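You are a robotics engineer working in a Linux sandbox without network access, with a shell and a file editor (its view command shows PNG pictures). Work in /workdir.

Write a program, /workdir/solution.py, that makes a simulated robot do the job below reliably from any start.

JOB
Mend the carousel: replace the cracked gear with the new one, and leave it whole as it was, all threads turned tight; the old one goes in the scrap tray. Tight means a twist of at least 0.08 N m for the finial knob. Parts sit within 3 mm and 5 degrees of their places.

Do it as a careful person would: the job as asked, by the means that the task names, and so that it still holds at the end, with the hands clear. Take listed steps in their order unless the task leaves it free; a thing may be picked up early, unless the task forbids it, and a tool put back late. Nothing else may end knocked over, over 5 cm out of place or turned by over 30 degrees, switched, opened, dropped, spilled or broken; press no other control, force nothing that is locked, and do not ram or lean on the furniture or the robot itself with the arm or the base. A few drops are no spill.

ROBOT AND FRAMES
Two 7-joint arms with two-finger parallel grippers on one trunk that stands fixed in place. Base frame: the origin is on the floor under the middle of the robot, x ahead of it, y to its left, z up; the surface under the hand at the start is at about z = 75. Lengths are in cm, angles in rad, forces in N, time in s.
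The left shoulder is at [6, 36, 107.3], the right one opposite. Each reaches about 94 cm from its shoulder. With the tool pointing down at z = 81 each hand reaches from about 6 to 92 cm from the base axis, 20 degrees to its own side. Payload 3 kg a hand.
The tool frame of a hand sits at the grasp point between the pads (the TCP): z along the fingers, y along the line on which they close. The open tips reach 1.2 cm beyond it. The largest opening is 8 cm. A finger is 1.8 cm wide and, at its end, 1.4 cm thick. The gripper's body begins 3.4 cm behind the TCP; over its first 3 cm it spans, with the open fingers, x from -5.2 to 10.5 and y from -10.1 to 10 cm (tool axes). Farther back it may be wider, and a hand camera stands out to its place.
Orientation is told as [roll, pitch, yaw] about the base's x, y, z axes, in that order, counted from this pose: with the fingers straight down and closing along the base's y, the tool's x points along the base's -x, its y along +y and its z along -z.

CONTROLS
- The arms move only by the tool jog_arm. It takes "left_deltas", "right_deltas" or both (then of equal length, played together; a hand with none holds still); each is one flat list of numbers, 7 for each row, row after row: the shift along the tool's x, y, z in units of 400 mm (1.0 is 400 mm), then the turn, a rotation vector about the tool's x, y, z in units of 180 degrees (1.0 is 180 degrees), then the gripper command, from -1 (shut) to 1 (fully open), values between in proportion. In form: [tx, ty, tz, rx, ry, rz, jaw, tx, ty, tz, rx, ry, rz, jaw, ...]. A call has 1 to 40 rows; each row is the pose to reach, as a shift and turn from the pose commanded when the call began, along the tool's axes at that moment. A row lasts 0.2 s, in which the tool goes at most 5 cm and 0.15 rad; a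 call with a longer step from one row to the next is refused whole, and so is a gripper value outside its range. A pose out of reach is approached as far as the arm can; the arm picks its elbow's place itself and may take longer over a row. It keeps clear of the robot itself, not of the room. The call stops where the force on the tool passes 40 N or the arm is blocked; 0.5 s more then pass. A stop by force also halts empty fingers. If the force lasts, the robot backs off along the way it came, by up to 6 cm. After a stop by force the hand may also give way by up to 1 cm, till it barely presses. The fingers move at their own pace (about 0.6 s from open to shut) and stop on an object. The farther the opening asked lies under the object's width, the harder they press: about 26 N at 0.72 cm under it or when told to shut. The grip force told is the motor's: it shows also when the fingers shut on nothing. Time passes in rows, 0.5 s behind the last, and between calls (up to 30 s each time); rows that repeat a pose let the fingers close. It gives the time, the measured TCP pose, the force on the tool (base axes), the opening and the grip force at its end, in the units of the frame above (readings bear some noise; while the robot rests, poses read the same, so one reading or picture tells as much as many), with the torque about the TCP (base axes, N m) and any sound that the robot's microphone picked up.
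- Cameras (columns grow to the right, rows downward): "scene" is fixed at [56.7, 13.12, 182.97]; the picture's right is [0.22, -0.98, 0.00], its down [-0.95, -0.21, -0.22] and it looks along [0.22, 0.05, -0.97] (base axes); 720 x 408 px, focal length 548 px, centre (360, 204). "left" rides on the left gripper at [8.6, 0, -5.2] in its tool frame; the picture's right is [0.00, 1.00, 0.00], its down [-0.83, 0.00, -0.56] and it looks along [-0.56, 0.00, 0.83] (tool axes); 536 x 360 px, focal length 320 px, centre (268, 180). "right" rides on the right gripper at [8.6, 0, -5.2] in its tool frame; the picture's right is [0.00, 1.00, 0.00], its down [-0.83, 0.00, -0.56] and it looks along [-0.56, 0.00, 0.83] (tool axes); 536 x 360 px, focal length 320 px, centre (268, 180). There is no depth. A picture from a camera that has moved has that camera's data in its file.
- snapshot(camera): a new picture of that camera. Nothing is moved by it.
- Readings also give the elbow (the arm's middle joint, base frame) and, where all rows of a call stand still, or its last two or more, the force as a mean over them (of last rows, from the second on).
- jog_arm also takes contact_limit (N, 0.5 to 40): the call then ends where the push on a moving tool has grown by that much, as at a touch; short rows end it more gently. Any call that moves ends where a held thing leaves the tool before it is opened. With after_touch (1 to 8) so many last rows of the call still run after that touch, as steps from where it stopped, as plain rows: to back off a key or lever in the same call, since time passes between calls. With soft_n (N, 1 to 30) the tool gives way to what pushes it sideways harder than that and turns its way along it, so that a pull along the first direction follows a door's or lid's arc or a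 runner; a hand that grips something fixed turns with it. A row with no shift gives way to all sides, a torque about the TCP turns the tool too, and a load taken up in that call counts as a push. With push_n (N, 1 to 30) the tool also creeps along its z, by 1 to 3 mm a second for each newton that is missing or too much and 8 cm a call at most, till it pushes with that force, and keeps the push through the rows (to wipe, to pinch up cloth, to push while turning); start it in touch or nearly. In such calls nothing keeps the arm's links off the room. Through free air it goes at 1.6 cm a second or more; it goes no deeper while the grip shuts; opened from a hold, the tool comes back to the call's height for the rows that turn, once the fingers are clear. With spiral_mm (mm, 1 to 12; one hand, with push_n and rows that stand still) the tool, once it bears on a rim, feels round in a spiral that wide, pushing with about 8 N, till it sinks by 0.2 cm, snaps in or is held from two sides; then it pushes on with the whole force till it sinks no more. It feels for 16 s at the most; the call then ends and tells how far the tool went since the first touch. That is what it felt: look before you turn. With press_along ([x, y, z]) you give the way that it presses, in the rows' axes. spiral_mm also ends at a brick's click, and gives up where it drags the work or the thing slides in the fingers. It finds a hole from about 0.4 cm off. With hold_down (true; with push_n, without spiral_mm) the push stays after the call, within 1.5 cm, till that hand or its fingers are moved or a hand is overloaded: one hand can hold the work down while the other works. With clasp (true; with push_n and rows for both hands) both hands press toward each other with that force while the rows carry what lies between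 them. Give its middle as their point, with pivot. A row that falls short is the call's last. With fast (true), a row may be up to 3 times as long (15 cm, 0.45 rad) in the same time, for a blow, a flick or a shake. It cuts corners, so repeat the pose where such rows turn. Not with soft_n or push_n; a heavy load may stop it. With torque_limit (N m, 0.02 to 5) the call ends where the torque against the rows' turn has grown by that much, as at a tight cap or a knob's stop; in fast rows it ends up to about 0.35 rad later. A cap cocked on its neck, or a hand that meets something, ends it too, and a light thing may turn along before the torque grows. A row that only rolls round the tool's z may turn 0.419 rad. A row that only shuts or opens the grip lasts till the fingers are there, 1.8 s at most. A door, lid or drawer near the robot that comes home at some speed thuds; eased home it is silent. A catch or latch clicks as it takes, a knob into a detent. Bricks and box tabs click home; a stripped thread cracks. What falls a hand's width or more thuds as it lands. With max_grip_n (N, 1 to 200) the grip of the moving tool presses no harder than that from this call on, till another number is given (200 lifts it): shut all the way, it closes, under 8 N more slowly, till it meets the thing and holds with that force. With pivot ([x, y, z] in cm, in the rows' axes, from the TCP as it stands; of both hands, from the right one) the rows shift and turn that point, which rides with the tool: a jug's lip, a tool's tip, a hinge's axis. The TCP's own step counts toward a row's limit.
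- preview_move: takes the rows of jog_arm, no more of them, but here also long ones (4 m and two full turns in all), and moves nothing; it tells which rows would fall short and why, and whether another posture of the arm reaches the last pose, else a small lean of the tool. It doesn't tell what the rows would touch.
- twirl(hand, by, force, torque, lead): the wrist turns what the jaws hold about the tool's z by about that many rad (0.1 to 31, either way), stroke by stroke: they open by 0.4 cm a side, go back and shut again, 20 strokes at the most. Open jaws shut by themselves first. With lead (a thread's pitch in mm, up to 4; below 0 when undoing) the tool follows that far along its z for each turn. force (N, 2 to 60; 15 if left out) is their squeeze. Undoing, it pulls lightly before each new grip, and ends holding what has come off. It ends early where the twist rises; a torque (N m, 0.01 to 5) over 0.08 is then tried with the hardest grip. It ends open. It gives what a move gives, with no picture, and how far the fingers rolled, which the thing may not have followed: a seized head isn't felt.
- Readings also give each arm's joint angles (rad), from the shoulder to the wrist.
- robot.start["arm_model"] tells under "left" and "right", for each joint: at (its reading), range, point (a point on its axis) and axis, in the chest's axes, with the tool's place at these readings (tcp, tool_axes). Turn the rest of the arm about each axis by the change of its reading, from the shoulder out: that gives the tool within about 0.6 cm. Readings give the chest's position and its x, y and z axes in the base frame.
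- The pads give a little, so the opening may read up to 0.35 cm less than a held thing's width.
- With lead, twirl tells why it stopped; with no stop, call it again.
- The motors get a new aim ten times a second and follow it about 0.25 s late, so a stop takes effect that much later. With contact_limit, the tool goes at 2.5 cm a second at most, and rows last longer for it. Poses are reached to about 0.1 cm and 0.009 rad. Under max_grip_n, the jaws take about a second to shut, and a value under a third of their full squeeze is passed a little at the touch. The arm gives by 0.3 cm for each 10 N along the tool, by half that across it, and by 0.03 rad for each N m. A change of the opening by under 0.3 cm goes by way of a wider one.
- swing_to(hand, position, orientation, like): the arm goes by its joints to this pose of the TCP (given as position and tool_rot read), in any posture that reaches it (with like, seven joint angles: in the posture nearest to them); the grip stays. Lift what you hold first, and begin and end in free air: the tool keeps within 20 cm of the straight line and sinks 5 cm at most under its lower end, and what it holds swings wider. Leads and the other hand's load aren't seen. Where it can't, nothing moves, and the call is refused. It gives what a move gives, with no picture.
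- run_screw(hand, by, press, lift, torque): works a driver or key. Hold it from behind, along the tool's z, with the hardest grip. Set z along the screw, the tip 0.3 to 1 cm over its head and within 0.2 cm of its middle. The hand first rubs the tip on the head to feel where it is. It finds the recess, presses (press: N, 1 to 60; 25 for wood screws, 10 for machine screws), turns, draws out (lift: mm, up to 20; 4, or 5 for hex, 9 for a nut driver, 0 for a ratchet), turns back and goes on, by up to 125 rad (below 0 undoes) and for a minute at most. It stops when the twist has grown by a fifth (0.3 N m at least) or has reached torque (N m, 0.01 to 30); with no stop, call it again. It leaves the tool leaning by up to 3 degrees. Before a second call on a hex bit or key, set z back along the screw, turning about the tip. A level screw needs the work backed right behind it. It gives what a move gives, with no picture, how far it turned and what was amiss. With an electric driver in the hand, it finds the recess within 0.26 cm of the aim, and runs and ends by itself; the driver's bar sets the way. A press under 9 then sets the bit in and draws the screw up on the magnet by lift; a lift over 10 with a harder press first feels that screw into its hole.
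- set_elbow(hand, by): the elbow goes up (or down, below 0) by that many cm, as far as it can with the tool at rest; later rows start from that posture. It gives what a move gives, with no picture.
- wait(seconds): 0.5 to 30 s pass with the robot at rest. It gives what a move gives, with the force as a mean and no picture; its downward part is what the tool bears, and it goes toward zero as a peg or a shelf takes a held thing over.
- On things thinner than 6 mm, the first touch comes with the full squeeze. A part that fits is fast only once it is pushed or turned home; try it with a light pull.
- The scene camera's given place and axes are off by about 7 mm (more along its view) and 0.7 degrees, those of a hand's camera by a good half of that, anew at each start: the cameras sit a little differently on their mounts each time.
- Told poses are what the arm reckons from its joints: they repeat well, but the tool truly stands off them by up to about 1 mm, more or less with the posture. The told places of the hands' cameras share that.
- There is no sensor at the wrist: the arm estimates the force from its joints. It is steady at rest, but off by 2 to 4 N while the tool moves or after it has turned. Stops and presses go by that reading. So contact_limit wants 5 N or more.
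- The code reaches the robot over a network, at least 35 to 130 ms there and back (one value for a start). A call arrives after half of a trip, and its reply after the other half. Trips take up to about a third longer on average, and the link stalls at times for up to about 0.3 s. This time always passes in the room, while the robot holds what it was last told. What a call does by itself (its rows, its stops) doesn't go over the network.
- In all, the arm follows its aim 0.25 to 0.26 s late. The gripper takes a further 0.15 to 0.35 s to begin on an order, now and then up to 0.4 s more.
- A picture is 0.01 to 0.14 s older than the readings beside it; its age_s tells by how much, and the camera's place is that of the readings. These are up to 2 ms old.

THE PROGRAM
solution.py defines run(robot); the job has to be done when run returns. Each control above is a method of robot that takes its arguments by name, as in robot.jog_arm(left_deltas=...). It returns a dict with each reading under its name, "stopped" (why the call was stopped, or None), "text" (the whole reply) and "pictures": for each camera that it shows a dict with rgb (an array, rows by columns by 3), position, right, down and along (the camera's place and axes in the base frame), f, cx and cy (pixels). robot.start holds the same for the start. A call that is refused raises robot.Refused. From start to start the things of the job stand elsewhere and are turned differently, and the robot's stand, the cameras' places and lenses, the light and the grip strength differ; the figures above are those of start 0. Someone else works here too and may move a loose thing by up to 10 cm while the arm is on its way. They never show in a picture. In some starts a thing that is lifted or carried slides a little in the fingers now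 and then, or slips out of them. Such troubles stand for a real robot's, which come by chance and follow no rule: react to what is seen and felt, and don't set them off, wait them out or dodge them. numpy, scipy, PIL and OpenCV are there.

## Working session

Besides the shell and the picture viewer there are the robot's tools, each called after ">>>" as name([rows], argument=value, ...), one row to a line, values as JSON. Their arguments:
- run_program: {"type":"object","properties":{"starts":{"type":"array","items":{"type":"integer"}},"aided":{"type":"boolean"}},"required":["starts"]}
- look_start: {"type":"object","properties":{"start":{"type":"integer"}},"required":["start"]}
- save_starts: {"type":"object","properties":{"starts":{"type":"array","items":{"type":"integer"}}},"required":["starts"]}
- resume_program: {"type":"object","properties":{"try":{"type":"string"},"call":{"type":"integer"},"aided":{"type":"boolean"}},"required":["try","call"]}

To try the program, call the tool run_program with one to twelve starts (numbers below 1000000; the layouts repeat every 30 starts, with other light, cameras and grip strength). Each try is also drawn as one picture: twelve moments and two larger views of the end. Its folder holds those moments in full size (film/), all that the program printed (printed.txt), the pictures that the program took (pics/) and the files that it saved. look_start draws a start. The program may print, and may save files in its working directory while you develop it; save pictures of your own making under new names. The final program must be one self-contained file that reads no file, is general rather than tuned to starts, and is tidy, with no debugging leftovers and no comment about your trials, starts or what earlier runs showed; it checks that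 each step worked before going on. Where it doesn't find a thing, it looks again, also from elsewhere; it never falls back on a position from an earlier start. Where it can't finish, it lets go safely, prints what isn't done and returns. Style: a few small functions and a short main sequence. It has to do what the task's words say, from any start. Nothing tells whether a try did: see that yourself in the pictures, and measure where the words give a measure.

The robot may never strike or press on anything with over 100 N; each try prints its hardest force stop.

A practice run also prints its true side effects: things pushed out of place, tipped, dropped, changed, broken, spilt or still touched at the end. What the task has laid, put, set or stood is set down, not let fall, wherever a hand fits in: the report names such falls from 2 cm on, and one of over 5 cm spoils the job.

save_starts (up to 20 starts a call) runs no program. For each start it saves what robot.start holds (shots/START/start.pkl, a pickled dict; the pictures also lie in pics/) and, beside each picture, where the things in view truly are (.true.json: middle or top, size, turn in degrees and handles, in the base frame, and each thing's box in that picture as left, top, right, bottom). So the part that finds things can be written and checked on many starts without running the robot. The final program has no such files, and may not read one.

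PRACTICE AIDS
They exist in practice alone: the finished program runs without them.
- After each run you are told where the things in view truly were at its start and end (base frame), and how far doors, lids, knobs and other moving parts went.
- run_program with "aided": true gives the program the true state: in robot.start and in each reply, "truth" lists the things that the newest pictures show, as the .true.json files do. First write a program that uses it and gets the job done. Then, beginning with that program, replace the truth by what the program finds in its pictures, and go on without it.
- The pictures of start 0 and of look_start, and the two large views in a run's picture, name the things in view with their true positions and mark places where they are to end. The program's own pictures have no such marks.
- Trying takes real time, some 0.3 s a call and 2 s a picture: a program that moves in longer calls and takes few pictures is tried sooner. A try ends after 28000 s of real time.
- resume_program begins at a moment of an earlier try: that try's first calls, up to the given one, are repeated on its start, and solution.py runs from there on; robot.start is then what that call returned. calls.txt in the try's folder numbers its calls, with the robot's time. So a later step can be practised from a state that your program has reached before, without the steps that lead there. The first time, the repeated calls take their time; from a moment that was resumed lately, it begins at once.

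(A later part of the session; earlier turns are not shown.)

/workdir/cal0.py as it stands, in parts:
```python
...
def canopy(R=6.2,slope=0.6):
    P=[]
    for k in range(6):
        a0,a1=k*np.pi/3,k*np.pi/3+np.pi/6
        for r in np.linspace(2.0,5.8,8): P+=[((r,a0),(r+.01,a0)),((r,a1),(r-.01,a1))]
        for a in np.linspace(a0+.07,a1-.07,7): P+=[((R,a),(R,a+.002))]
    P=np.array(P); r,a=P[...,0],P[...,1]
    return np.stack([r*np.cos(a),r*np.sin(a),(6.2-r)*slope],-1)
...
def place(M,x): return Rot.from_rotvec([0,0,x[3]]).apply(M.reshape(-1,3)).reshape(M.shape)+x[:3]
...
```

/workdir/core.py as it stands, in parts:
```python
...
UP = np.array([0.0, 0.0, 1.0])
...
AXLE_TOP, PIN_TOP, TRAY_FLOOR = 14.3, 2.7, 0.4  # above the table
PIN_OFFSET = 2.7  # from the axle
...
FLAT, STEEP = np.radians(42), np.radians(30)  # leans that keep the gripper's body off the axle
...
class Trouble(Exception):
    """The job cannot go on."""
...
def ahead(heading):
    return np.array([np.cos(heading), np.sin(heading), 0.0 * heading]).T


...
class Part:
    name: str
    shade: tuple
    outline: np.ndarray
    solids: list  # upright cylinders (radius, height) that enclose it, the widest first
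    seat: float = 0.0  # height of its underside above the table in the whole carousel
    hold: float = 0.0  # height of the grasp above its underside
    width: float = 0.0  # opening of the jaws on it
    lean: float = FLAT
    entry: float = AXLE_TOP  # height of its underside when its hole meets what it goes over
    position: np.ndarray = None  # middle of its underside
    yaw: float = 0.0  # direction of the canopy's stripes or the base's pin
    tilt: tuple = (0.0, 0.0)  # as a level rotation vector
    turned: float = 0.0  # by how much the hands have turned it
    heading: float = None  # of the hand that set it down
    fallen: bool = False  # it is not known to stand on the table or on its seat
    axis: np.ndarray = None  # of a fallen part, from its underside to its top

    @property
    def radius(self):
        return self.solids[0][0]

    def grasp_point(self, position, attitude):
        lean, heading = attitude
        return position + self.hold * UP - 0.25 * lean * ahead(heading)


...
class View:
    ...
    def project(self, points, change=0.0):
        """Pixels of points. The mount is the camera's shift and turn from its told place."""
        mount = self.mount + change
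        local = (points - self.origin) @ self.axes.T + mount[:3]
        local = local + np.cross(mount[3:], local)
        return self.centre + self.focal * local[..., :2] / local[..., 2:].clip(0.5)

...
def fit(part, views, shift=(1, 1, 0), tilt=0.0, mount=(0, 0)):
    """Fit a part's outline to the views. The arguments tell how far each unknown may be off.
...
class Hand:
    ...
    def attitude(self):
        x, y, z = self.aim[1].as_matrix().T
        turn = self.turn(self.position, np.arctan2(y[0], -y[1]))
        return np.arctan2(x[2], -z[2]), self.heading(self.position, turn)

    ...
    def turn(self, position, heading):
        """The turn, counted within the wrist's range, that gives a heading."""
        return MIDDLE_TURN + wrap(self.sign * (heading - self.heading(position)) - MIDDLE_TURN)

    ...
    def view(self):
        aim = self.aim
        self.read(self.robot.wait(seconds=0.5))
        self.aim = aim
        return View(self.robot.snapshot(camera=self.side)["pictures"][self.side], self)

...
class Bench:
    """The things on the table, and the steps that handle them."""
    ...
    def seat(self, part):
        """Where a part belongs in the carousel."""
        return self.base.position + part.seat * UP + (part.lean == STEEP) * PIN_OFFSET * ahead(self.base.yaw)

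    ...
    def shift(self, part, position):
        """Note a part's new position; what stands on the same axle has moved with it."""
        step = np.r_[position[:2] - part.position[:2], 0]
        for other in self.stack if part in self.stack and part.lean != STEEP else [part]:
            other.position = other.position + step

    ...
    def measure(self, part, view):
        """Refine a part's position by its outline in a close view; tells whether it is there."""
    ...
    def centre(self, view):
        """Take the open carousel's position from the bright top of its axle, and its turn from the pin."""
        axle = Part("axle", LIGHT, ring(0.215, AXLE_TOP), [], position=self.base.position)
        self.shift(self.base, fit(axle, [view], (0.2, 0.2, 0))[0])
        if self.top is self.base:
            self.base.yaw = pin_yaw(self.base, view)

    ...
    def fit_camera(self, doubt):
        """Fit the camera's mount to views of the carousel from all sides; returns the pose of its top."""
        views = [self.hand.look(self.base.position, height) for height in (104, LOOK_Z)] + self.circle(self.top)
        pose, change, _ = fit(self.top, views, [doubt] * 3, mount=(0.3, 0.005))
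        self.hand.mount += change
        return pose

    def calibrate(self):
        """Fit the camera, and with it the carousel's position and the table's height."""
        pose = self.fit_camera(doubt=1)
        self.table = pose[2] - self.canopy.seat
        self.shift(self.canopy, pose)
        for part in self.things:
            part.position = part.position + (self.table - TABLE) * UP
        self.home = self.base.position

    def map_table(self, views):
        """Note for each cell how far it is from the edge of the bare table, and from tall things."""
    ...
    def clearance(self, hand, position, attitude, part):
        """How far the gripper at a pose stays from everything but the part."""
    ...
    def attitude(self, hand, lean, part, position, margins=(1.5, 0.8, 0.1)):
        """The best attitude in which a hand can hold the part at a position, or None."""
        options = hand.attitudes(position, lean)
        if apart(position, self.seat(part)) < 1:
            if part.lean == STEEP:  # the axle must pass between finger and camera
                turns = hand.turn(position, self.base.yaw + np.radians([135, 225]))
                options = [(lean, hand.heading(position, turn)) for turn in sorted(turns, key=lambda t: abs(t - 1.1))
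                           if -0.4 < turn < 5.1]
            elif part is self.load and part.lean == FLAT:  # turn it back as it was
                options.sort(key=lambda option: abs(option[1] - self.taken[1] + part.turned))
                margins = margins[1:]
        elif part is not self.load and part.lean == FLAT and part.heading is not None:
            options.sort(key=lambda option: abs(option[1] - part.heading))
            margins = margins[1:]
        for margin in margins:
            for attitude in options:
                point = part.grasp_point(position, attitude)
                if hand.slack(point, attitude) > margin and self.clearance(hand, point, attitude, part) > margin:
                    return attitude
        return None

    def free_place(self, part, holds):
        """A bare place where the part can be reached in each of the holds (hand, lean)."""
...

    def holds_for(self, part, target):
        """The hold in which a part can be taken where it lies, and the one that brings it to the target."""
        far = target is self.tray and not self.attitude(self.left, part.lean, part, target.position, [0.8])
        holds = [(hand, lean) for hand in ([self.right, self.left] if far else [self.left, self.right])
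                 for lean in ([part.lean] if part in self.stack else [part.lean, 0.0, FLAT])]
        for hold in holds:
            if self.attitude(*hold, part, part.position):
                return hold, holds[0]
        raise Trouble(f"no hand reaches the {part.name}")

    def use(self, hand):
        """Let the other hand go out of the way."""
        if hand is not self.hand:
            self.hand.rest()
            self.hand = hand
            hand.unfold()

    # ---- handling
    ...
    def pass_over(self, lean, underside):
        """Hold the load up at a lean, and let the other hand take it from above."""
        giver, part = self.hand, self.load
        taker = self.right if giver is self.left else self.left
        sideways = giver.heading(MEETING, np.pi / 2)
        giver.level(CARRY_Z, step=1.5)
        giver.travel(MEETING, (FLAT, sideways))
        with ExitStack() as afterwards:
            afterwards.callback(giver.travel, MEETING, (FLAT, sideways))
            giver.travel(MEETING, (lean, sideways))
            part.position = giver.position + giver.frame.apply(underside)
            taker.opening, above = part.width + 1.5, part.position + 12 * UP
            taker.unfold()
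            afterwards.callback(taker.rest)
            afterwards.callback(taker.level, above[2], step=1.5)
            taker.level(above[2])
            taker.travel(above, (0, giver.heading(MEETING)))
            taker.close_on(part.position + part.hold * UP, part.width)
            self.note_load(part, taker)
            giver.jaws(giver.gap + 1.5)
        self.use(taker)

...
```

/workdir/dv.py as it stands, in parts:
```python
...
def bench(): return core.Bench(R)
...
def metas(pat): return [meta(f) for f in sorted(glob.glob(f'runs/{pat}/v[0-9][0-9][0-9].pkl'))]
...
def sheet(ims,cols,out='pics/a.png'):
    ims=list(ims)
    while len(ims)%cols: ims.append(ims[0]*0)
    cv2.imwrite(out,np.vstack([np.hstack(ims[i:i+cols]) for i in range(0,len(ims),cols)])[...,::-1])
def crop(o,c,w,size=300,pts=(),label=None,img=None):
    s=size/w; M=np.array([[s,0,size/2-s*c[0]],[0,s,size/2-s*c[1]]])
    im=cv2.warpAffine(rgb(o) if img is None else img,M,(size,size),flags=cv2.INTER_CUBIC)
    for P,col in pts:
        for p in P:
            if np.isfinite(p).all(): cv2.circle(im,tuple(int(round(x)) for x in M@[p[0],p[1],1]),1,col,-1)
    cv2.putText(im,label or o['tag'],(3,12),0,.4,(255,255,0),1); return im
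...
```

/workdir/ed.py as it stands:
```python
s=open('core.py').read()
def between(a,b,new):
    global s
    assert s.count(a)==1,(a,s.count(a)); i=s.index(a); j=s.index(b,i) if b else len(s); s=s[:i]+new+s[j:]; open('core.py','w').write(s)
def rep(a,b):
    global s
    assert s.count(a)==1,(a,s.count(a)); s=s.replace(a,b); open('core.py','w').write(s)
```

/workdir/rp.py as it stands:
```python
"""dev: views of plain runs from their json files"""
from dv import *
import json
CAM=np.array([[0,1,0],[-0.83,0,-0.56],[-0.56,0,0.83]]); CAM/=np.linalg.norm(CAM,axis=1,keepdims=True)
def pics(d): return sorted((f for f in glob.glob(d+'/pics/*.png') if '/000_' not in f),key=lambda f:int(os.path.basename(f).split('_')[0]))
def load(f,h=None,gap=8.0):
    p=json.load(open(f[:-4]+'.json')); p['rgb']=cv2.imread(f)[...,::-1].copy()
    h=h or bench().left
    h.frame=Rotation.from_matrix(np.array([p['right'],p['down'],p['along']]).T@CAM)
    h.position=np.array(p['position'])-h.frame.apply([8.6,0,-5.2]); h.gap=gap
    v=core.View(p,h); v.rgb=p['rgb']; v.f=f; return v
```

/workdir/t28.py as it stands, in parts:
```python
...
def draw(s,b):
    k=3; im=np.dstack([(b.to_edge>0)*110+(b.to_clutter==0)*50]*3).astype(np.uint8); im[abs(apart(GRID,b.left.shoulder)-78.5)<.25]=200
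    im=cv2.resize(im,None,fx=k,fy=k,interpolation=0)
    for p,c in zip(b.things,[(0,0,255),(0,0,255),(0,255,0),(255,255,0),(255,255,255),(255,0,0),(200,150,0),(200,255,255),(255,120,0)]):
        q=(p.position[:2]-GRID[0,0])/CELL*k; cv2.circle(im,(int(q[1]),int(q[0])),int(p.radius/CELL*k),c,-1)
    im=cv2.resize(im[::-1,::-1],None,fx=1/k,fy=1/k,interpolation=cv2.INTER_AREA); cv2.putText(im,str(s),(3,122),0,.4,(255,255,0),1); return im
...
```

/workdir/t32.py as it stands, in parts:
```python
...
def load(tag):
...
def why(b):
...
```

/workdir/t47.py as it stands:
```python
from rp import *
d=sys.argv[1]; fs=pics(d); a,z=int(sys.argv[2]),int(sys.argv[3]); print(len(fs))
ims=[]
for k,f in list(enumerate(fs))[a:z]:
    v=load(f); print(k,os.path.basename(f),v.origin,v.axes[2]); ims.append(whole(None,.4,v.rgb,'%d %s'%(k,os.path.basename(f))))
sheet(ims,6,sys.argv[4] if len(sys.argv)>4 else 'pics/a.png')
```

```bash
cd /workdir && OMP_NUM_THREADS=1 python t47.py runs/051_start185 24 999 | cut -c1-42 | paste - - 
```

```text
64	24 213_left.png [ 78.1   17.93 103.16] [ 0
25 216_left.png [ 83.64  -2.38 103.25] [ 0	26 219_left.png [ 76.    16.02 103.18] [ 0
27 224_left.png [77.27 21.28 90.18] [-0.01	28 242_right.png [ 77.54  18.13 113.51] [ 
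29 245_right.png [ 77.61  18.29 103.06] [ 	30 248_right.png [75.58 16.07 98.61] [-0.4
31 252_right.png [63.49 17.82 98.63] [ 0.3	32 256_right.png [61.69  5.75 98.57] [ 0.4
33 259_right.png [73.8   4.   98.55] [-0.3	34 262_right.png [ 83.45  -1.57 103.04] [ 
35 265_right.png [ 70.41 -19.41 103.03] [ 	36 271_left.png [ 83.46  -1.9  103.25] [ 0
37 274_left.png [ 70.53 -19.96 103.17] [ 0	38 279_right.png [ 83.42  -1.72 103.2 ] [ 
39 282_right.png [ 70.57 -19.45 103.1 ] [ 	40 288_left.png [ 83.52  -2.06 103.11] [ 0
41 291_left.png [ 70.45 -19.95 103.2 ] [ 0	42 296_right.png [ 83.35  -1.63 103.17] [ 
43 299_right.png [ 70.62 -19.5  103.02] [ 	44 305_left.png [ 83.38  -2.04 103.31] [ 0
45 308_left.png [ 70.43 -20.06 103.22] [ 0	46 313_right.png [ 83.31  -1.64 103.16] [ 
47 316_right.png [ 70.52 -19.46 103.03] [ 	48 322_left.png [ 83.61  -1.8  103.33] [ 0
49 325_left.png [ 70.66 -19.89 103.28] [ 0	50 330_right.png [ 83.5   -1.75 103.19] [ 
51 333_right.png [ 70.56 -19.53 103.03] [ 	52 339_left.png [ 83.46  -1.99 103.1 ] [ 0
53 342_left.png [ 70.41 -19.98 103.17] [ 0	54 347_right.png [ 83.24  -1.56 103.05] [ 
55 350_right.png [ 70.52 -19.46 103.02] [ 	56 355_left.png [ 83.56  -1.88 103.09] [ 0
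57 359_left.png [ 70.5  -19.93 103.07] [ 0	58 364_right.png [ 83.35  -1.68 103.1 ] [ 
59 367_right.png [ 70.62 -19.43 103.09] [ 	60 372_left.png [ 83.6   -1.98 103.36] [ 0
61 376_left.png [ 70.54 -19.95 103.29] [ 0	62 381_right.png [ 83.27  -1.6  103.06] [ 
63 384_right.png [ 70.62 -19.4  103.11] [ 	
```

View /workdir/pics/a.png

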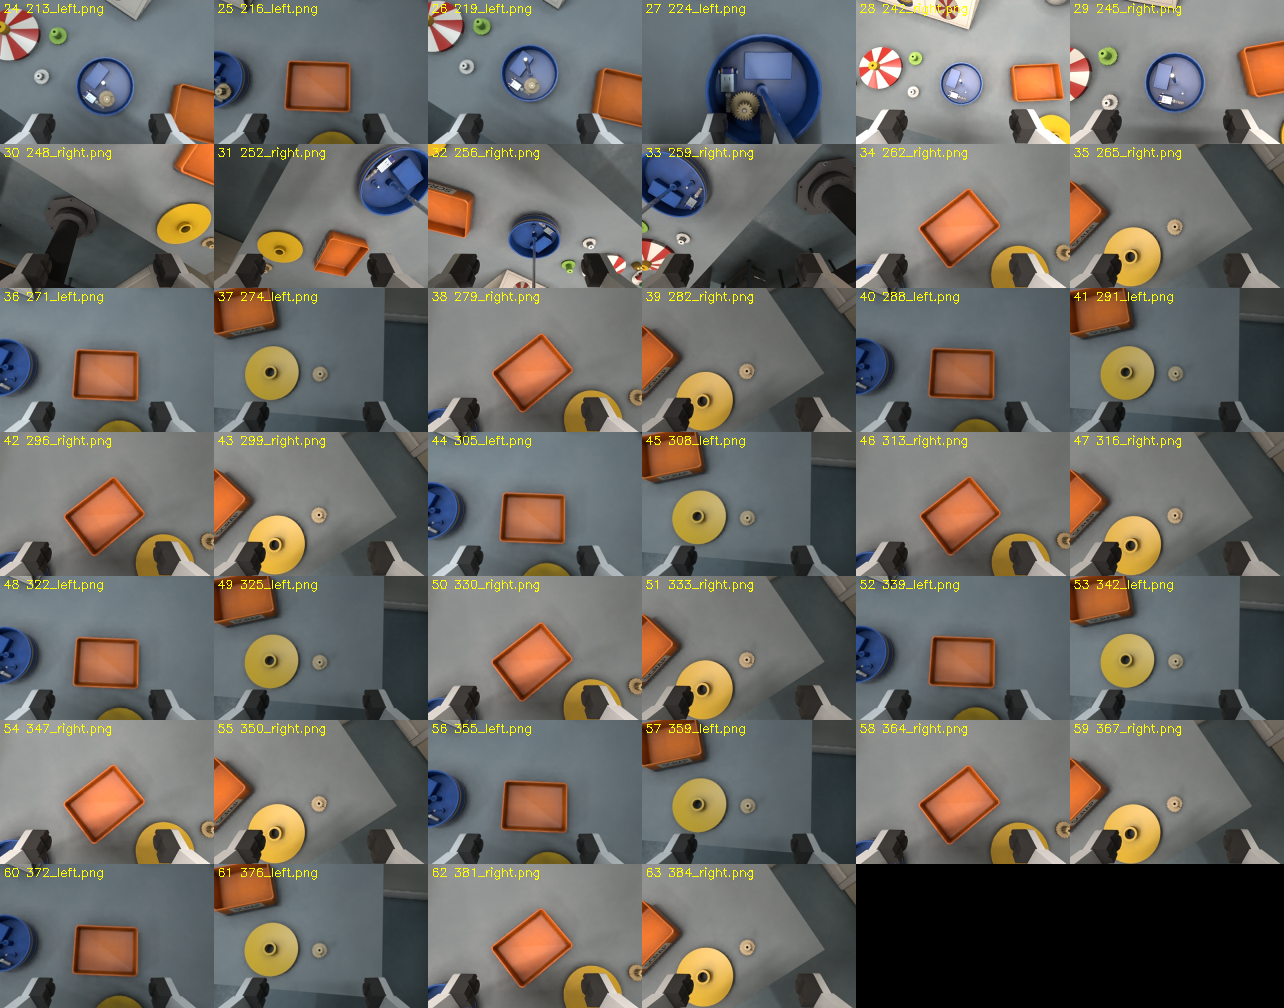

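```bash
cd /workdir && python - <<'E'
from ed import *
between('    def holds_for(self, part, target):','    def use(self, hand):','''    def holds_for(self, part, target):
        """The hold in which a part can be taken where it lies, and the one that brings it to the target.

        In a close call the working hand keeps the job, since the other hand's camera may judge otherwise.
        """
        hands = [self.hand, self.idle] if target is self.tray else [self.left, self.right]
        if target is self.tray and not self.attitude(self.hand, part.lean, part, target.position, [0.8]):
            hands.reverse()
        holds = [(hand, lean) for hand in hands
                 for lean in ([part.lean] if part in self.stack else [part.lean, 0.0, FLAT])]
        for margin in 0.8, 0.1:
            for hand, lean in holds:
                if self.attitude(hand, lean, part, part.position, [0.1 if hand is self.hand else margin]):
                    return (hand, lean), holds[0]
        raise Trouble(f"no hand reaches the {part.name}")

''')
rep('''        giver, part = self.hand, self.load
        taker = self.right if giver is self.left else self.left
''','''        giver, taker, part = self.hand, self.idle, self.load
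''')
rep('''    @property
    def top(self):''','''    @property
    def idle(self):
        """The hand that is not at work."""
        return self.right if self.hand is self.left else self.left

    @property
    def top(self):''')
E
cat > t61.py <<'E'
# hand choice for the cracked gear, old against new, with each camera's estimates jittered
from t32 import *
import core_v9 as old, warnings, collections; warnings.simplefilter('ignore')
rng=np.random.default_rng(0); seen=set()
for d in sorted(glob.glob('runs/04[356]_*')+glob.glob('runs/050_*')+glob.glob('runs/039_*'),reverse=True):
    s=int(d.split('start')[1])
    if s%30 in seen or s%2!=int(sys.argv[1]): continue
    b,ms=load(os.path.basename(d))
    if len(b.stack)!=2: continue
    seen.add(s%30); g=b.old_gear; G,T,S=g.position,b.tray.position,list(b.stack); res=[]
    for f in old.Bench.holds_for,core.Bench.holds_for:
        c=collections.Counter(); rng=np.random.default_rng(s)
        for trial in range(6):
            e={h:(np.r_[rng.normal(0,.1,2),0],np.r_[rng.integers(-1,2,2)*.5,0]) for h in (b.left,b.right)}
            b.hand=b.left; b.stack=list(S); P=G; log=''
            try:
                for _ in range(8):
                    g.position=P+e[b.hand][0]; b.tray.position=T+e[b.hand][1]
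                    (h,l),need=f(b,g,b.tray)
                    if h is b.hand:
                        log+=h.side[0].upper()
                        if (h,l)==need: break
                        b.stack=[b.base]; P=b.free_place(g,[(h,l),need]); h=need[0]
                    log+='>'; b.hand=h
            except (Trouble,old.Trouble) as t: log+=str(t)
            c[log]+=1
        res.append(dict(c))
    print(s%30,*res)
E
(OMP_NUM_THREADS=1 python t61.py 0 & OMP_NUM_THREADS=1 python t61.py 1; wait) | sort -n; awk 'length>120{print FILENAME": "FNR": "length}' core.py
```

```text
0 {'>R': 1, 'L': 4, '>>>>>>>>': 1} {'L>R': 2, 'L': 4}
1 {'L': 6} {'L': 6}
2 {'L': 6} {'L': 6}
3 {'>R': 6} {'L>R': 6}
4 {'L': 6} {'L': 6}
5 {'L': 4, 'L>>>>>>>>': 2} {'L': 4, 'L>R': 2}
6 {'L': 6} {'L': 6}
7 {'L': 6} {'L': 6}
8 {'>R': 6} {'L>R': 6}
9 {'>R': 6} {'L>R': 6}
10 {'L': 6} {'L': 6}
11 {'L': 6} {'L': 6}
12 {'L': 6} {'L': 6}
13 {'>R': 6} {'L>R': 6}
14 {'L': 6} {'L': 6}
15 {'L': 6} {'L': 6}
16 {'L': 6} {'L': 6}
17 {'L': 6} {'L': 6}
18 {'L': 6} {'L': 6}
19 {'L': 6} {'L': 6}
20 {'L': 6} {'L': 6}
21 {'L': 6} {'L': 6}
22 {'L': 6} {'L': 6}
23 {'L': 6} {'L': 6}
25 {'>R': 6} {'L>R': 6}
26 {'>R': 4, '>>>>>>>>': 1, 'L': 1} {'L>R': 5, 'L': 1}
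27 {'L': 6} {'L': 6}
28 {'L': 6} {'L': 6}
29 {'L': 6} {'L': 6}
```

```bash
cd /workdir && python - <<'E'
from t32 import *
for t in '050_start153','050_start158','050_start175','050_start163','050_start155':
    print(t,why(load(t)[0]))
E
```

```text
050_start153 l t40 s9 base 0.4 | l t130 s-5 base 0.4 | r t13 s4 base 0.4 | r t283 s-2 base 0.4
050_start158 l t-36 s11 base 0.4 | l t54 s10 base 0.4 | r t93 s2 base 0.4 | r t3 s11 base 0.4
050_start175 l t-19 s17 base 0.4 | l t71 s12 base 0.4 | r t74 s-2 base 0.4 | r t-16 s4 base 0.4
050_start163 l t10 s11 base 0.4 | l t100 s0 base 0.4 | r t43 s1 base 0.4 | r t313 s1 base 0.4
050_start155 l t10 s15 base 0.4 | l t100 s4 base 0.4 | r t42 s-2 base 0.4 | r t312 s-3 base 0.4
```

```bash
cd /workdir && python - <<'E'
from ed import *
rep("for margin in 0.8, 0.1:","for margin in 0.3, 0.1:")
rep('''        """Fit the camera's mount to views of the carousel from all sides; returns the pose of its top."""
''','''        """Fit the camera's mount and the carousel's position to views from all sides; returns its top's height."""
''')
rep('''        self.hand.mount += change
        return pose
''','''        self.hand.mount += change
        self.shift(self.top, pose)
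        return pose[2]
''')
rep('''        """Fit the camera, and with it the carousel's position and the table's height."""
        pose = self.fit_camera(doubt=1)
        self.table = pose[2] - self.canopy.seat
        self.shift(self.canopy, pose)
''','''        """Fit the first camera, and note the table's height and the carousel's place."""
        self.table = self.fit_camera(doubt=1) - self.canopy.seat
''')
E
(OMP_NUM_THREADS=1 python t61.py 0 & OMP_NUM_THREADS=1 python t61.py 1; wait) | sort -n | grep -v "{'L': 6} {'L': 6}"; awk 'length>120{print FILENAME": "FNR": "length}' core.py; cp core.py core_v10.py; cp core.py solution.py; python -c "import solution"
```

```text
0 {'>R': 1, 'L': 4, '>>>>>>>>': 1} {'L>R': 2, 'L': 4}
3 {'>R': 6} {'L>R': 1, '>R': 5}
5 {'L': 4, 'L>>>>>>>>': 2} {'L': 4, 'L>R': 2}
8 {'>R': 6} {'L>R': 3, '>R': 3}
9 {'>R': 6} {'>R': 5, 'L>R': 1}
13 {'>R': 6} {'L>R': 3, '>R': 3}
25 {'>R': 6} {'>R': 5, 'L>R': 1}
26 {'>R': 4, '>>>>>>>>': 1, 'L': 1} {'L>R': 3, '>R': 2, 'L': 1}
```

>>> run_program(starts=[185,193,194,195,198,199,200,204,205,206,207,208])

```text
start 185: the program ran to its end; ended at 549 s after 277 calls; force stops 0; side effects: none; picture: runs/052_start185/film.png
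truly, at the start (base frame, cm): carousel base middle [78.7, 18.8, 82.2], turned -96.0 degrees; base lid middle [78.7, 18.8, 78.6], turned -96.0 degrees; car platform middle [78.7, 18.8, 82.8], turned -96.0 degrees; striped canopy middle [78.7, 18.8, 86.5], turned -96.0 degrees; new gear middle [73.1, 31.7, 75.9], turned 76.0 degrees; finial knob middle [78.7, 18.8, 89.8], turned -96.0 degrees; scrap tray top [84.5, -1.7, 75.4], turned -73.0 degrees
truly, at the end (base frame, cm): carousel base middle [78.9, 18.4, 82.2], turned -94.0 degrees; green drive gear middle [83.0, 34.0, 76.3], turned -90.0 degrees; base lid middle [71.1, -9.5, 76.0], turned -116.0 degrees; car platform middle [71.0, 59.6, 78.1], turned -61.0 degrees; striped canopy middle [77.5, 43.0, 77.1], turned -75.0 degrees; new gear middle [76.8, 16.6, 76.9], turned 120.0 degrees; finial knob middle [71.0, 50.2, 76.1], turned -138.0 degrees; cracked gear middle [84.4, -1.5, 76.3], turned -173.0 degrees; scrap tray top [84.5, -1.7, 75.4], turned -73.0 degrees
Stopped because no hand reaches the green gear. Not done: rebuilding the carousel with the new gear, tightening the finial, standing the carousel as it was.

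start 193: the program ran to its end; ended at 533 s after 280 calls; force stops 0; side effects: none; picture: runs/052_start193/film.png
truly, at the start (base frame, cm): carousel base middle [80.9, 10.0, 82.2], turned -101.0 degrees; base lid middle [80.9, 10.0, 78.6], turned -101.0 degrees; car platform middle [80.9, 10.0, 82.8], turned -101.0 degrees; striped canopy middle [80.9, 10.0, 86.5], turned -101.0 degrees; new gear middle [84.0, 23.1, 75.9], turned 90.0 degrees; finial knob middle [80.9, 10.0, 89.8], turned -101.0 degrees; scrap tray top [83.6, -13.1, 75.4], turned -98.0 degrees
truly, at the end (base frame, cm): carousel base middle [80.4, 10.0, 82.2], turned -101.0 degrees; green drive gear middle [74.5, 22.3, 76.3], turned -79.0 degrees; base lid middle [75.6, 59.5, 76.0], turned -61.0 degrees; car platform middle [83.1, 44.4, 78.1], turned -74.0 degrees; striped canopy middle [75.4, 31.9, 77.1], turned -84.0 degrees; new gear middle [78.2, 8.5, 76.9], turned 163.0 degrees; finial knob middle [75.6, 50.0, 76.1], turned -124.0 degrees; cracked gear middle [83.9, -13.0, 76.3], turned -118.0 degrees; scrap tray top [83.6, -13.1, 75.4], turned -98.0 degrees
Stopped because no hand reaches the green gear. Not done: rebuilding the carousel with the new gear, tightening the finial, standing the carousel as it was.

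start 194: the program ran to its end; ended at 478 s after 240 calls; force stops 0; side effects: none; picture: runs/052_start194/film.png
truly, at the start (base frame, cm): carousel base middle [74.8, 20.9, 82.2], turned -48.0 degrees; base lid middle [74.8, 20.9, 78.6], turned -48.0 degrees; car platform middle [74.8, 20.9, 82.8], turned -48.0 degrees; striped canopy middle [74.8, 20.9, 86.5], turned -48.0 degrees; new gear middle [87.8, 18.8, 75.9], turned -109.0 degrees; finial knob middle [74.8, 20.9, 89.8], turned -48.0 degrees; scrap tray top [74.4, -6.0, 75.4], turned -87.0 degrees
truly, at the end (base frame, cm): carousel base middle [74.9, 20.8, 82.2], turned -44.0 degrees; green drive gear middle [81.4, 36.0, 76.3], turned -37.0 degrees; base lid middle [71.0, 59.4, 76.0], turned -10.0 degrees; car platform middle [80.5, 48.5, 78.1], turned -21.0 degrees; striped canopy middle [71.0, 37.4, 77.1], turned 1.0 degrees; finial knob middle [71.1, 50.1, 76.1], turned -84.0 degrees; cracked gear middle [74.5, -6.1, 76.3], turned -77.0 degrees; scrap tray top [74.4, -6.0, 75.4], turned -87.0 degrees
Stopped because no hand reaches the green gear. Not done: rebuilding the carousel with the new gear, tightening the finial, standing the carousel as it was.

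start 195: the program ran to its end; ended at 445 s after 233 calls; force stops 0; side effects: none; picture: runs/052_start195/film.png
truly, at the start (base frame, cm): carousel base middle [77.6, 28.7, 82.2], turned -20.0 degrees; base lid middle [77.6, 28.7, 78.6], turned -20.0 degrees; car platform middle [77.6, 28.7, 82.8], turned -20.0 degrees; striped canopy middle [77.6, 28.7, 86.5], turned -20.0 degrees; new gear middle [78.2, 46.5, 75.9], turned -143.0 degrees; finial knob middle [77.6, 28.7, 89.8], turned -20.0 degrees; scrap tray top [83.8, 5.5, 75.4], turned -100.0 degrees
truly, at the end (base frame, cm): carousel base middle [77.6, 28.6, 82.2], turned -19.0 degrees; green drive gear middle [80.4, 56.0, 76.3], turned 2.0 degrees; car platform middle [70.9, -5.4, 78.1], turned -46.0 degrees; striped canopy middle [71.5, 62.5, 77.1], turned 9.0 degrees; finial knob middle [71.1, 53.1, 76.1], turned -55.0 degrees; cracked gear middle [83.9, 5.5, 76.3], turned -64.0 degrees; scrap tray top [83.8, 5.5, 75.4], turned -100.0 degrees
Stopped because no hand reaches the green gear. Not done: rebuilding the carousel with the new gear, tightening the finial, standing the carousel as it was.

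start 198: the program ran to its end; ended at 462 s after 235 calls; force stops 0; side effects: none; picture: runs/052_start198/film.png
truly, at the start (base frame, cm): carousel base middle [70.1, 17.9, 82.2], turned -54.0 degrees; base lid middle [70.1, 17.9, 78.6], turned -54.0 degrees; car platform middle [70.1, 17.9, 82.8], turned -54.0 degrees; striped canopy middle [70.1, 17.9, 86.5], turned -54.0 degrees; new gear middle [83.1, 12.9, 75.9], turned -124.0 degrees; finial knob middle [70.1, 17.9, 89.8], turned -54.0 degrees; scrap tray top [78.3, -11.4, 75.4], turned -101.0 degrees; scrap tray middle [78.3, -11.4, 76.5], turned -101.0 degrees
truly, at the end (base frame, cm): carousel base middle [69.9, 18.0, 82.2], turned -55.0 degrees; green drive gear middle [82.5, 39.2, 76.3], turned -29.0 degrees; base lid middle [82.6, 29.2, 76.0], turned -66.0 degrees; car platform middle [75.5, 47.6, 78.1], turned -29.0 degrees; striped canopy middle [69.5, 34.8, 77.1], turned -17.0 degrees; new gear middle [69.5, 15.4, 76.9], turned -132.0 degrees; finial knob middle [65.4, 50.1, 76.1], turned -72.0 degrees; cracked gear middle [78.1, -11.4, 76.3], turned -107.0 degrees; scrap tray top [78.3, -11.4, 75.4], turned -101.0 degrees
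Stopped because no hand reaches the green gear. Not done: rebuilding the carousel with the new gear, tightening the finial, standing the carousel as it was.

start 199: the program ran to its end; ended at 526 s after 285 calls; force stops 0; side effects: none; picture: runs/052_start199/film.png
truly, at the start (base frame, cm): carousel base middle [79.5, 7.9, 82.2], turned -109.0 degrees; base lid middle [79.5, 7.9, 78.6], turned -109.0 degrees; car platform middle [79.5, 7.9, 82.8], turned -109.0 degrees; striped canopy middle [79.5, 7.9, 86.5], turned -109.0 degrees; new gear middle [87.0, -7.7, 75.9], turned -175.0 degrees; finial knob middle [79.5, 7.9, 89.8], turned -109.0 degrees; scrap tray top [70.7, -13.5, 75.4], turned -78.0 degrees; scrap tray middle [70.7, -13.5, 76.5], turned -78.0 degrees
truly, at the end (base frame, cm): carousel base middle [79.3, 7.8, 82.2], turned -111.0 degrees; green drive gear middle [81.1, 22.9, 76.3], turned -84.0 degrees; base lid middle [77.1, 49.0, 76.0], turned -85.0 degrees; car platform middle [76.2, 35.0, 78.1], turned -89.0 degrees; striped canopy middle [70.7, 21.0, 77.1], turned -116.0 degrees; new gear middle [76.9, 6.7, 76.9], turned -149.0 degrees; finial knob middle [70.6, 42.5, 76.1], turned -134.0 degrees; cracked gear middle [70.4, -13.6, 76.3], turned -173.0 degrees; scrap tray top [70.7, -13.5, 75.4], turned -78.0 degrees
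Stopped because no hand reaches the green gear. Not done: rebuilding the carousel with the new gear, tightening the finial, standing the carousel as it was.

start 200: the program ran to its end; ended at 448 s after 236 calls; force stops 0; side effects: none; picture: runs/052_start200/film.png
truly, at the start (base frame, cm): carousel base middle [71.5, 17.0, 82.2], turned -67.0 degrees; base lid middle [71.5, 17.0, 78.6], turned -67.0 degrees; car platform middle [71.5, 17.0, 82.8], turned -67.0 degrees; striped canopy middle [71.5, 17.0, 86.5], turned -67.0 degrees; new gear middle [74.6, 34.7, 75.9], turned 174.0 degrees; finial knob middle [71.5, 17.0, 89.8], turned -67.0 degrees; scrap tray top [78.7, -7.4, 75.4], turned -61.0 degrees; scrap tray middle [78.7, -7.4, 76.5], turned -61.0 degrees
truly, at the end (base frame, cm): carousel base middle [71.5, 17.0, 82.2], turned -65.0 degrees; green drive gear middle [66.0, 30.4, 76.3], turned -17.0 degrees; base lid middle [67.6, 58.9, 76.0], turned -28.0 degrees; car platform middle [65.4, 1.9, 78.1], turned -79.0 degrees; striped canopy middle [75.0, 46.9, 77.1], turned -40.0 degrees; new gear middle [70.6, 14.4, 76.9], turned 155.0 degrees; finial knob middle [65.5, 50.0, 76.1], turned -87.0 degrees; cracked gear middle [78.5, -7.6, 76.3], turned -83.0 degrees; scrap tray top [78.7, -7.4, 75.4], turned -61.0 degrees
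Stopped because no hand reaches the green gear. Not done: rebuilding the carousel with the new gear, tightening the finial, standing the carousel as it was.

start 204: the program ran to its end; ended at 370 s after 197 calls; force stops 0; side effects: none; picture: runs/052_start204/film.png
truly, at the start (base frame, cm): carousel base middle [81.0, 11.3, 82.2], turned -129.0 degrees; base lid middle [81.0, 11.3, 78.6], turned -129.0 degrees; car platform middle [81.0, 11.3, 82.8], turned -129.0 degrees; striped canopy middle [81.0, 11.3, 86.5], turned -129.0 degrees; new gear middle [71.0, 29.4, 75.9], turned 144.0 degrees; finial knob middle [81.0, 11.3, 89.8], turned -129.0 degrees; scrap tray top [78.0, -20.3, 75.4], turned -76.0 degrees; scrap tray middle [78.0, -20.3, 76.5], turned -76.0 degrees
truly, at the end (base frame, cm): carousel base middle [80.7, 11.3, 82.2], turned -129.0 degrees; green drive gear middle [80.0, 27.6, 76.3], turned -112.0 degrees; base lid middle [66.9, 3.6, 76.0], turned -138.0 degrees; car platform middle [72.6, 41.1, 78.1], turned -107.0 degrees; striped canopy middle [66.1, 18.2, 77.1], turned -126.0 degrees; new gear middle [71.0, 29.4, 75.9], turned 144.0 degrees; finial knob middle [65.4, 48.6, 76.1], turned -160.0 degrees; cracked gear middle [78.1, 11.0, 76.9], turned -129.0 degrees; scrap tray top [78.0, -20.3, 75.4], turned -76.0 degrees
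Stopped because no hand reaches the cracked gear. Not done: scrapping the cracked gear, rebuilding the carousel with the new gear, tightening the finial, standing the carousel as it was.

start 205: the program ran to its end; ended at 489 s after 262 calls; force stops 0; side effects: none; picture: runs/052_start205/film.png
truly, at the start (base frame, cm): carousel base middle [75.0, 15.1, 82.2], turned -130.0 degrees; base lid middle [75.0, 15.1, 78.6], turned -130.0 degrees; car platform middle [75.0, 15.1, 82.8], turned -130.0 degrees; striped canopy middle [75.0, 15.1, 86.5], turned -130.0 degrees; new gear middle [72.5, 29.7, 75.9], turned -104.0 degrees; finial knob middle [75.0, 15.1, 89.8], turned -130.0 degrees; scrap tray top [83.2, -11.8, 75.4], turned -91.0 degrees
truly, at the end (base frame, cm): carousel base middle [75.4, 15.1, 82.2], turned -125.0 degrees; green drive gear middle [81.9, 30.7, 76.3], turned -109.0 degrees; base lid middle [78.4, 55.3, 76.0], turned -95.0 degrees; car platform middle [70.8, -0.2, 78.1], turned -139.0 degrees; striped canopy middle [75.5, 41.3, 77.1], turned -105.0 degrees; finial knob middle [71.1, 49.9, 76.1], turned -163.0 degrees; cracked gear middle [83.0, -12.0, 76.3], turned 150.0 degrees; scrap tray top [83.2, -11.8, 75.4], turned -91.0 degrees
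Stopped because no hand reaches the green gear. Not done: rebuilding the carousel with the new gear, tightening the finial, standing the carousel as it was.

start 206: the program ran to its end; ended at 487 s after 264 calls; force stops 0; side effects: none; picture: runs/052_start206/film.png
truly, at the start (base frame, cm): carousel base middle [79.1, 10.1, 82.2], turned -57.0 degrees; base lid middle [79.1, 10.1, 78.6], turned -57.0 degrees; car platform middle [79.1, 10.1, 82.8], turned -57.0 degrees; striped canopy middle [79.1, 10.1, 86.5], turned -57.0 degrees; new gear middle [64.5, 18.6, 75.9], turned 170.0 degrees; finial knob middle [79.1, 10.1, 89.8], turned -57.0 degrees; scrap tray top [81.8, -8.5, 75.4], turned -58.0 degrees
truly, at the end (base frame, cm): carousel base middle [79.1, 10.4, 82.2], turned -56.0 degrees; green drive gear middle [81.6, 27.1, 76.3], turned -43.0 degrees; base lid middle [65.7, 1.0, 76.0], turned -68.0 degrees; car platform middle [73.0, 43.1, 78.1], turned -31.0 degrees; striped canopy middle [71.1, 28.6, 77.1], turned -43.0 degrees; finial knob middle [65.5, 48.5, 76.1], turned -83.0 degrees; cracked gear middle [81.8, -8.4, 76.3], turned -113.0 degrees
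Stopped because no hand reaches the green gear. Not done: rebuilding the carousel with the new gear, tightening the finial, standing the carousel as it was.

start 207: the program ran to its end; ended at 438 s after 232 calls; force stops 0; side effects: none; picture: runs/052_start207/film.png
truly, at the start (base frame, cm): carousel base middle [67.9, 26.0, 82.2], turned -43.0 degrees; base lid middle [67.9, 26.0, 78.6], turned -43.0 degrees; car platform middle [67.9, 26.0, 82.8], turned -43.0 degrees; striped canopy middle [67.9, 26.0, 86.5], turned -43.0 degrees; new gear middle [85.7, 18.2, 75.9], turned -50.0 degrees; finial knob middle [67.9, 26.0, 89.8], turned -43.0 degrees; scrap tray top [78.3, -1.9, 75.4], turned -79.0 degrees; scrap tray middle [78.3, -1.9, 76.5], turned -79.0 degrees
truly, at the end (base frame, cm): carousel base middle [67.6, 26.5, 82.2], turned -42.0 degrees; green drive gear middle [80.4, 48.6, 76.3], turned -4.0 degrees; base lid middle [82.7, 33.1, 76.0], turned -80.0 degrees; car platform middle [72.0, 57.1, 78.1], turned -15.0 degrees; striped canopy middle [72.1, 42.6, 77.1], turned 25.0 degrees; finial knob middle [65.5, 50.1, 76.1], turned -67.0 degrees; cracked gear middle [77.9, -2.0, 76.3], turned -68.0 degrees; scrap tray top [78.3, -1.9, 75.4], turned -79.0 degrees
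Stopped because no hand reaches the green gear. Not done: rebuilding the carousel with the new gear, tightening the finial, standing the carousel as it was.

start 208: the program ran to its end; ended at 455 s after 235 calls; force stops 0; side effects: none; picture: runs/052_start208/film.png
truly, at the start (base frame, cm): carousel base middle [71.7, 12.5, 82.2], turned -88.0 degrees; base lid middle [71.7, 12.5, 78.6], turned -88.0 degrees; car platform middle [71.7, 12.5, 82.8], turned -88.0 degrees; striped canopy middle [71.7, 12.5, 86.5], turned -88.0 degrees; new gear middle [89.2, 16.7, 75.9], turned 179.0 degrees; finial knob middle [71.7, 12.5, 89.8], turned -88.0 degrees; scrap tray top [73.2, -14.1, 75.4], turned -73.0 degrees; scrap tray middle [73.2, -14.1, 76.5], turned -73.0 degrees
truly, at the end (base frame, cm): carousel base middle [71.6, 12.5, 82.2], turned -87.0 degrees; green drive gear middle [68.1, 56.1, 76.3], turned -39.0 degrees; base lid middle [83.1, 33.7, 76.0], turned -69.0 degrees; car platform middle [72.7, 43.1, 78.1], turned -62.0 degrees; striped canopy middle [69.6, 29.1, 77.1], turned -44.0 degrees; finial knob middle [65.6, 50.1, 76.1], turned -109.0 degrees; cracked gear middle [73.1, -14.1, 76.3], turned -80.0 degrees; scrap tray top [73.2, -14.1, 75.4], turned -73.0 degrees
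Stopped because no hand reaches the green gear. Not done: rebuilding the carousel with the new gear, tightening the finial, standing the carousel as it was.
```

```bash
cd /workdir && sed -i 's/margins = margins\[1:\]/margins = margins[-2:]/' core.py && grep -n "margins" core.py && cp core.py solution.py && cat > t62.py <<'E'
from rp import *
import t32, warnings; warnings.simplefilter('ignore')
d='runs/052_start204'; fs=pics(d)
for k,f in enumerate(fs): print(k,os.path.basename(f),load(f).origin,end='; ')
print()
b=bench(); h=b.left; b.shift(b.canopy,np.array([81,11.3])); b.measure(b.canopy,load(fs[4],h))
n=next(k for k in range(7,14) if load(fs[k]).origin[2]>102)
r=fit(b.canopy,[load(fs[k],h) for k in range(5,n)],(1,1,1),mount=(.3,.005)); h.mount+=r[1]; print(r)
b.shift(b.tray,np.array([78,-20.3])); b.map_table([load(f,h) for f in fs[:4]])
b.stack=b.stack[:2]
for p,q in (b.drive,(80,27.6)),(b.lid,(66.9,3.6)),(b.platform,(72.6,41.1)),(b.canopy,(66.1,18.2)),(b.new_gear,(71,29.4)),(b.finial,(65.4,48.6)),(b.base,(80.7,11.3)): b.shift(p,np.array(q))
L=[k for k,f in enumerate(fs) if 'left' in f]; Rr=[k for k,f in enumerate(fs) if 'right' in f]
v=load(fs[L[-3]],h); b.measure(b.base,v); b.centre(v); g=b.old_gear; g.position=b.seat(g); b.measure(g,load(fs[L[-1]],h))
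print(b.base.position,np.degrees(b.base.yaw),b.seat(g),g.position,t32.why(b))
if Rr:
    h=b.right; r=fit(b.base,[load(fs[k],h) for k in Rr[:-2]],[.15]*3,mount=(.3,.005)); h.mount+=r[1]; b.shift(b.base,r[0]); print(r)
    b.measure(g,load(fs[Rr[-1]],h)); print(b.base.position,b.seat(g),g.position,t32.why(b))
    v=load(fs[Rr[1]],h); b.measure(b.base,v); print(b.base.position); b.centre(v);  print(b.base.position,np.degrees(b.base.yaw),b.seat(g),g.position,t32.why(b))
E
OMP_NUM_THREADS=1 python t62.py
```

```text
696:    def attitude(self, hand, lean, part, position, margins=(1.5, 0.8, 0.1)):
706:                margins = margins[-2:]
709:            margins = margins[-2:]
710:        for margin in margins:
0 006_left.png [ 71.11  37.23 117.72]; 1 010_left.png [ 70.95   1.78 117.64]; 2 013_left.png [ 58.9    1.81 117.65]; 3 017_left.png [ 59.21  37.28 117.64]; 4 021_left.png [ 79.03  10.58 103.13]; 5 024_left.png [ 80.15  11.02 113.63]; 6 028_left.png [ 80.18  11.04 103.21]; 7 031_left.png [88.69  9.05 98.69]; 8 037_left.png [77.7   3.47 98.68]; 9 040_left.png [72.21 14.42 98.68]; 10 044_left.png [83.09 19.96 98.73]; 11 048_left.png [ 76.43 -19.82 103.1 ]; 12 052_left.png [ 70.18  28.86 103.2 ]; 13 055_left.png [ 79.78  10.74 103.17]; 14 060_left.png [ 83.23  12.51 101.76]; 15 073_left.png [ 79.68  10.79 103.13]; 16 077_left.png [88.28 15.16 98.7 ]; 17 143_left.png [87.73  6.25 97.28]; 18 155_left.png [ 79.81  10.77 103.07]; 19 160_left.png [ 83.07  12.6  101.71]; 20 173_left.png [ 79.51  10.84 103.18]; 21 178_left.png [82.96 12.5  97.19]; 22 192_left.png [ 79.6   10.74 103.09]; 23 196_left.png [83.   12.51 93.11]; 24 209_left.png [ 79.66  10.59 103.23]; 25 214_left.png [83.   12.51 92.85]; 26 227_left.png [ 79.72  10.92 103.13]; 27 230_left.png [ 76.92 -20.05 103.19]; 28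 234_left.png [ 76.77  10.81 103.2 ]; 
(array([80.83, 11.22, 84.5 , -0.15,  0.  ,  0.  ]), array([ 0.06, -0.5 ,  0.36, -0.01, -0.  ,  0.  ]), np.float64(0.9444444444444444))
[80.57 11.29 75.  ] 178.8021322128095 [77.87 11.34 76.  ] [77.91 11.04 76.  ] l t-27 s11 canopy -2.1 | l t63 s7 canopy -3.0 | r t79 s-5 canopy -1.6 | r t-11 s2 canopy -3.0
```

```bash
cd /workdir && sed -i 's/: b.shift(p,np.array(q))$/: p.position=np.r_[q,75.]/' t62.py && cat >> t62.py <<'E'
print('shelf',b.shelf)
for dz in .1,:
    for p in b.things: p.position=p.position+dz*UP
    v=load(fs[L[-3]],h); b.measure(b.base,v); print(b.base.position); b.centre(v); g.position=b.seat(g); b.measure(g,load(fs[L[-1]],h))
    print(b.base.position,np.degrees(b.base.yaw),b.seat(g),g.position,t32.why(b))
pts=[(v.project(b.base.position+PIN_TOP*UP+PIN_OFFSET*ahead(np.linspace(0,6.28,90))),(255,0,0)),(v.project((b.seat(g)+1.7*UP)[None]),(0,255,0))]
sheet([crop(None,v.project(b.base.position+2*UP),130,500,pts,'26',v.rgb),cv2.resize(t32.draw(0,b),(500,500))],2)
E
OMP_NUM_THREADS=1 python t62.py | tail -4
```

```text
[80.57 11.29 75.  ] 178.8021322128095 [77.87 11.34 76.  ] [77.91 11.04 76.  ] l t-27 s11 base 0.1 | l t63 s7 base 0.1 | r t79 s-5 base 0.1 | r t-11 s2 base 0.1
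shelf 63.5
[80.64 11.36 75.1 ]
[80.56 11.28 75.1 ] 179.1194796926062 [77.86 11.33 76.1 ] [77.9  11.04 76.1 ] l t-27 s11 base 0.1 | l t63 s7 base 0.1 | r t79 s-5 base 0.1 | r t-11 s2 base 0.1
```

View /workdir/pics/a.png

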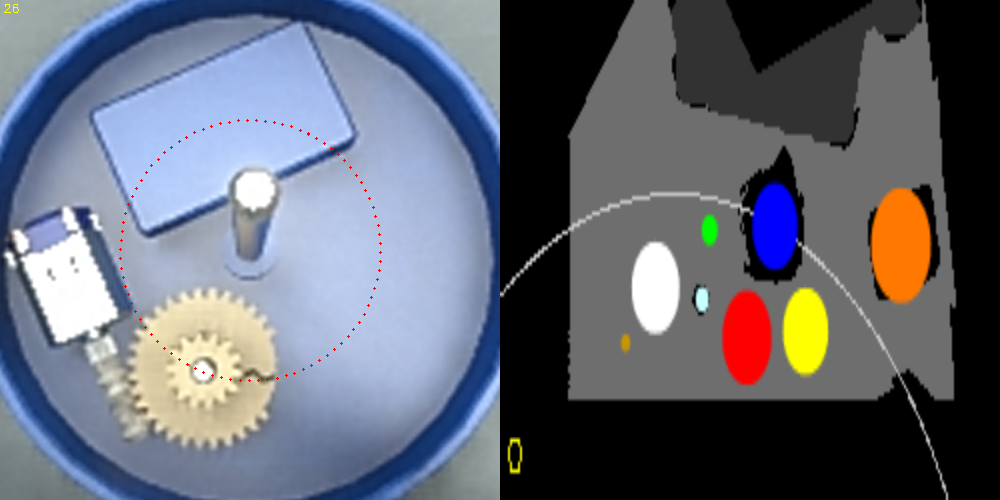

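```bash
cd /workdir && python - <<'E'
from ed import *
rep('''                turns = hand.turn(position, self.base.yaw + np.radians([135, 225]))
''','''                x, y, _ = position - self.base.position
                turns = hand.turn(position, np.arctan2(y, x) + np.radians([135, 225]))
''')
E
cat > t63.py <<'E'
# the choice of hand and attitude before every logged grasp, v9 against now
from dv import *
import core_v9 as old, warnings, collections; warnings.simplefilter('ignore')
c=collections.Counter(); cl=[]
for d in sorted(glob.glob('runs/04[356]_*')+glob.glob('runs/050_*')+glob.glob('runs/039_*'))[int(sys.argv[1])::2]:
    ms=metas(os.path.basename(d)); b=bench()
    for t in b.things: t.position=ms[14]['things'][t.name][0]
    b.table=ms[14]['table']; b.map_table([view(dict(m,mount=ms[14]['mount'])) for m in ms[:4]])
    for o in ms:
        if not o['who'].startswith('view<grasp'): continue
        for t in b.things: t.position,t.yaw=o['things'][t.name]
        b.stack=[t for n in o['stack'] for t in b.things if t.name==n]; b.hand=getattr(b,o['side'])
        p=next(t for t in b.things if t.name==o['part']); p.heading=None if p in b.stack else 0.7
        try:
            (h,l),need=b.holds_for(p,b.tray if p is b.old_gear else None if p in b.stack else b.base)
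            a=b.attitude(h,l,p,p.position); a0=old.Bench.attitude(b,h,l,p,p.position)
            c[p.name,'same hand' if h is b.hand else 'OTHER','same attitude' if abs(a[1]-a0[1])<.2 else 'CHANGED']+=1
            if p is b.old_gear and p in b.stack: cl.append([b.clearance(h,p.grasp_point(p.position,x),x,p) for x in (a0,a)])
        except Trouble as t: c[o['tag'],str(t)]+=1
print(*sorted(c.items()),sep='\n'); print('clearance at pin, old/new',np.sort(cl,0)[:6].T)
E
(OMP_NUM_THREADS=1 python t63.py 0 & OMP_NUM_THREADS=1 python t63.py 1; wait); (OMP_NUM_THREADS=1 python t61.py 0 & OMP_NUM_THREADS=1 python t61.py 1; wait) | sort -n | grep -v "{'L': 6} {'L': 6}"; cp core.py core_v11.py; cp core.py solution.py; python -c "import solution"
```

```text
(('canopy', 'same hand', 'same attitude'), 91)
(('cracked gear', 'same hand', 'same attitude'), 29)
(('finial', 'same hand', 'same attitude'), 62)
(('green gear', 'same hand', 'same attitude'), 61)
(('lid', 'same hand', 'same attitude'), 61)
(('new gear', 'same hand', 'same attitude'), 30)
(('platform', 'same hand', 'same attitude'), 61)
clearance at pin, old/new [[0.16 0.2  0.26 0.27 0.28 0.28]
 [0.27 0.35 0.36 0.36 0.36 0.36]]
(('canopy', 'same hand', 'same attitude'), 85)
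(('cracked gear', 'same hand', 'same attitude'), 28)
(('finial', 'same hand', 'same attitude'), 60)
(('green gear', 'same hand', 'same attitude'), 56)
(('lid', 'same hand', 'same attitude'), 57)
(('new gear', 'same hand', 'same attitude'), 31)
(('platform', 'same hand', 'same attitude'), 56)
clearance at pin, old/new [[0.21 0.22 0.22 0.3  0.3  0.3 ]
 [0.34 0.35 0.35 0.36 0.36 0.36]]
0 {'>R': 1, 'L': 4, '>>>>>>>>': 1} {'L>R': 2, 'L': 4}
3 {'>R': 6} {'>R': 6}
5 {'L': 4, 'L>>>>>>>>': 2} {'L': 4, 'L>R': 2}
8 {'>R': 6} {'L>R': 1, '>R': 5}
9 {'>R': 6} {'>R': 6}
13 {'>R': 6} {'>R': 6}
25 {'>R': 6} {'>R': 6}
26 {'>R': 4, '>>>>>>>>': 1, 'L': 1} {'>R': 4, 'L>R': 1, 'L': 1}
```

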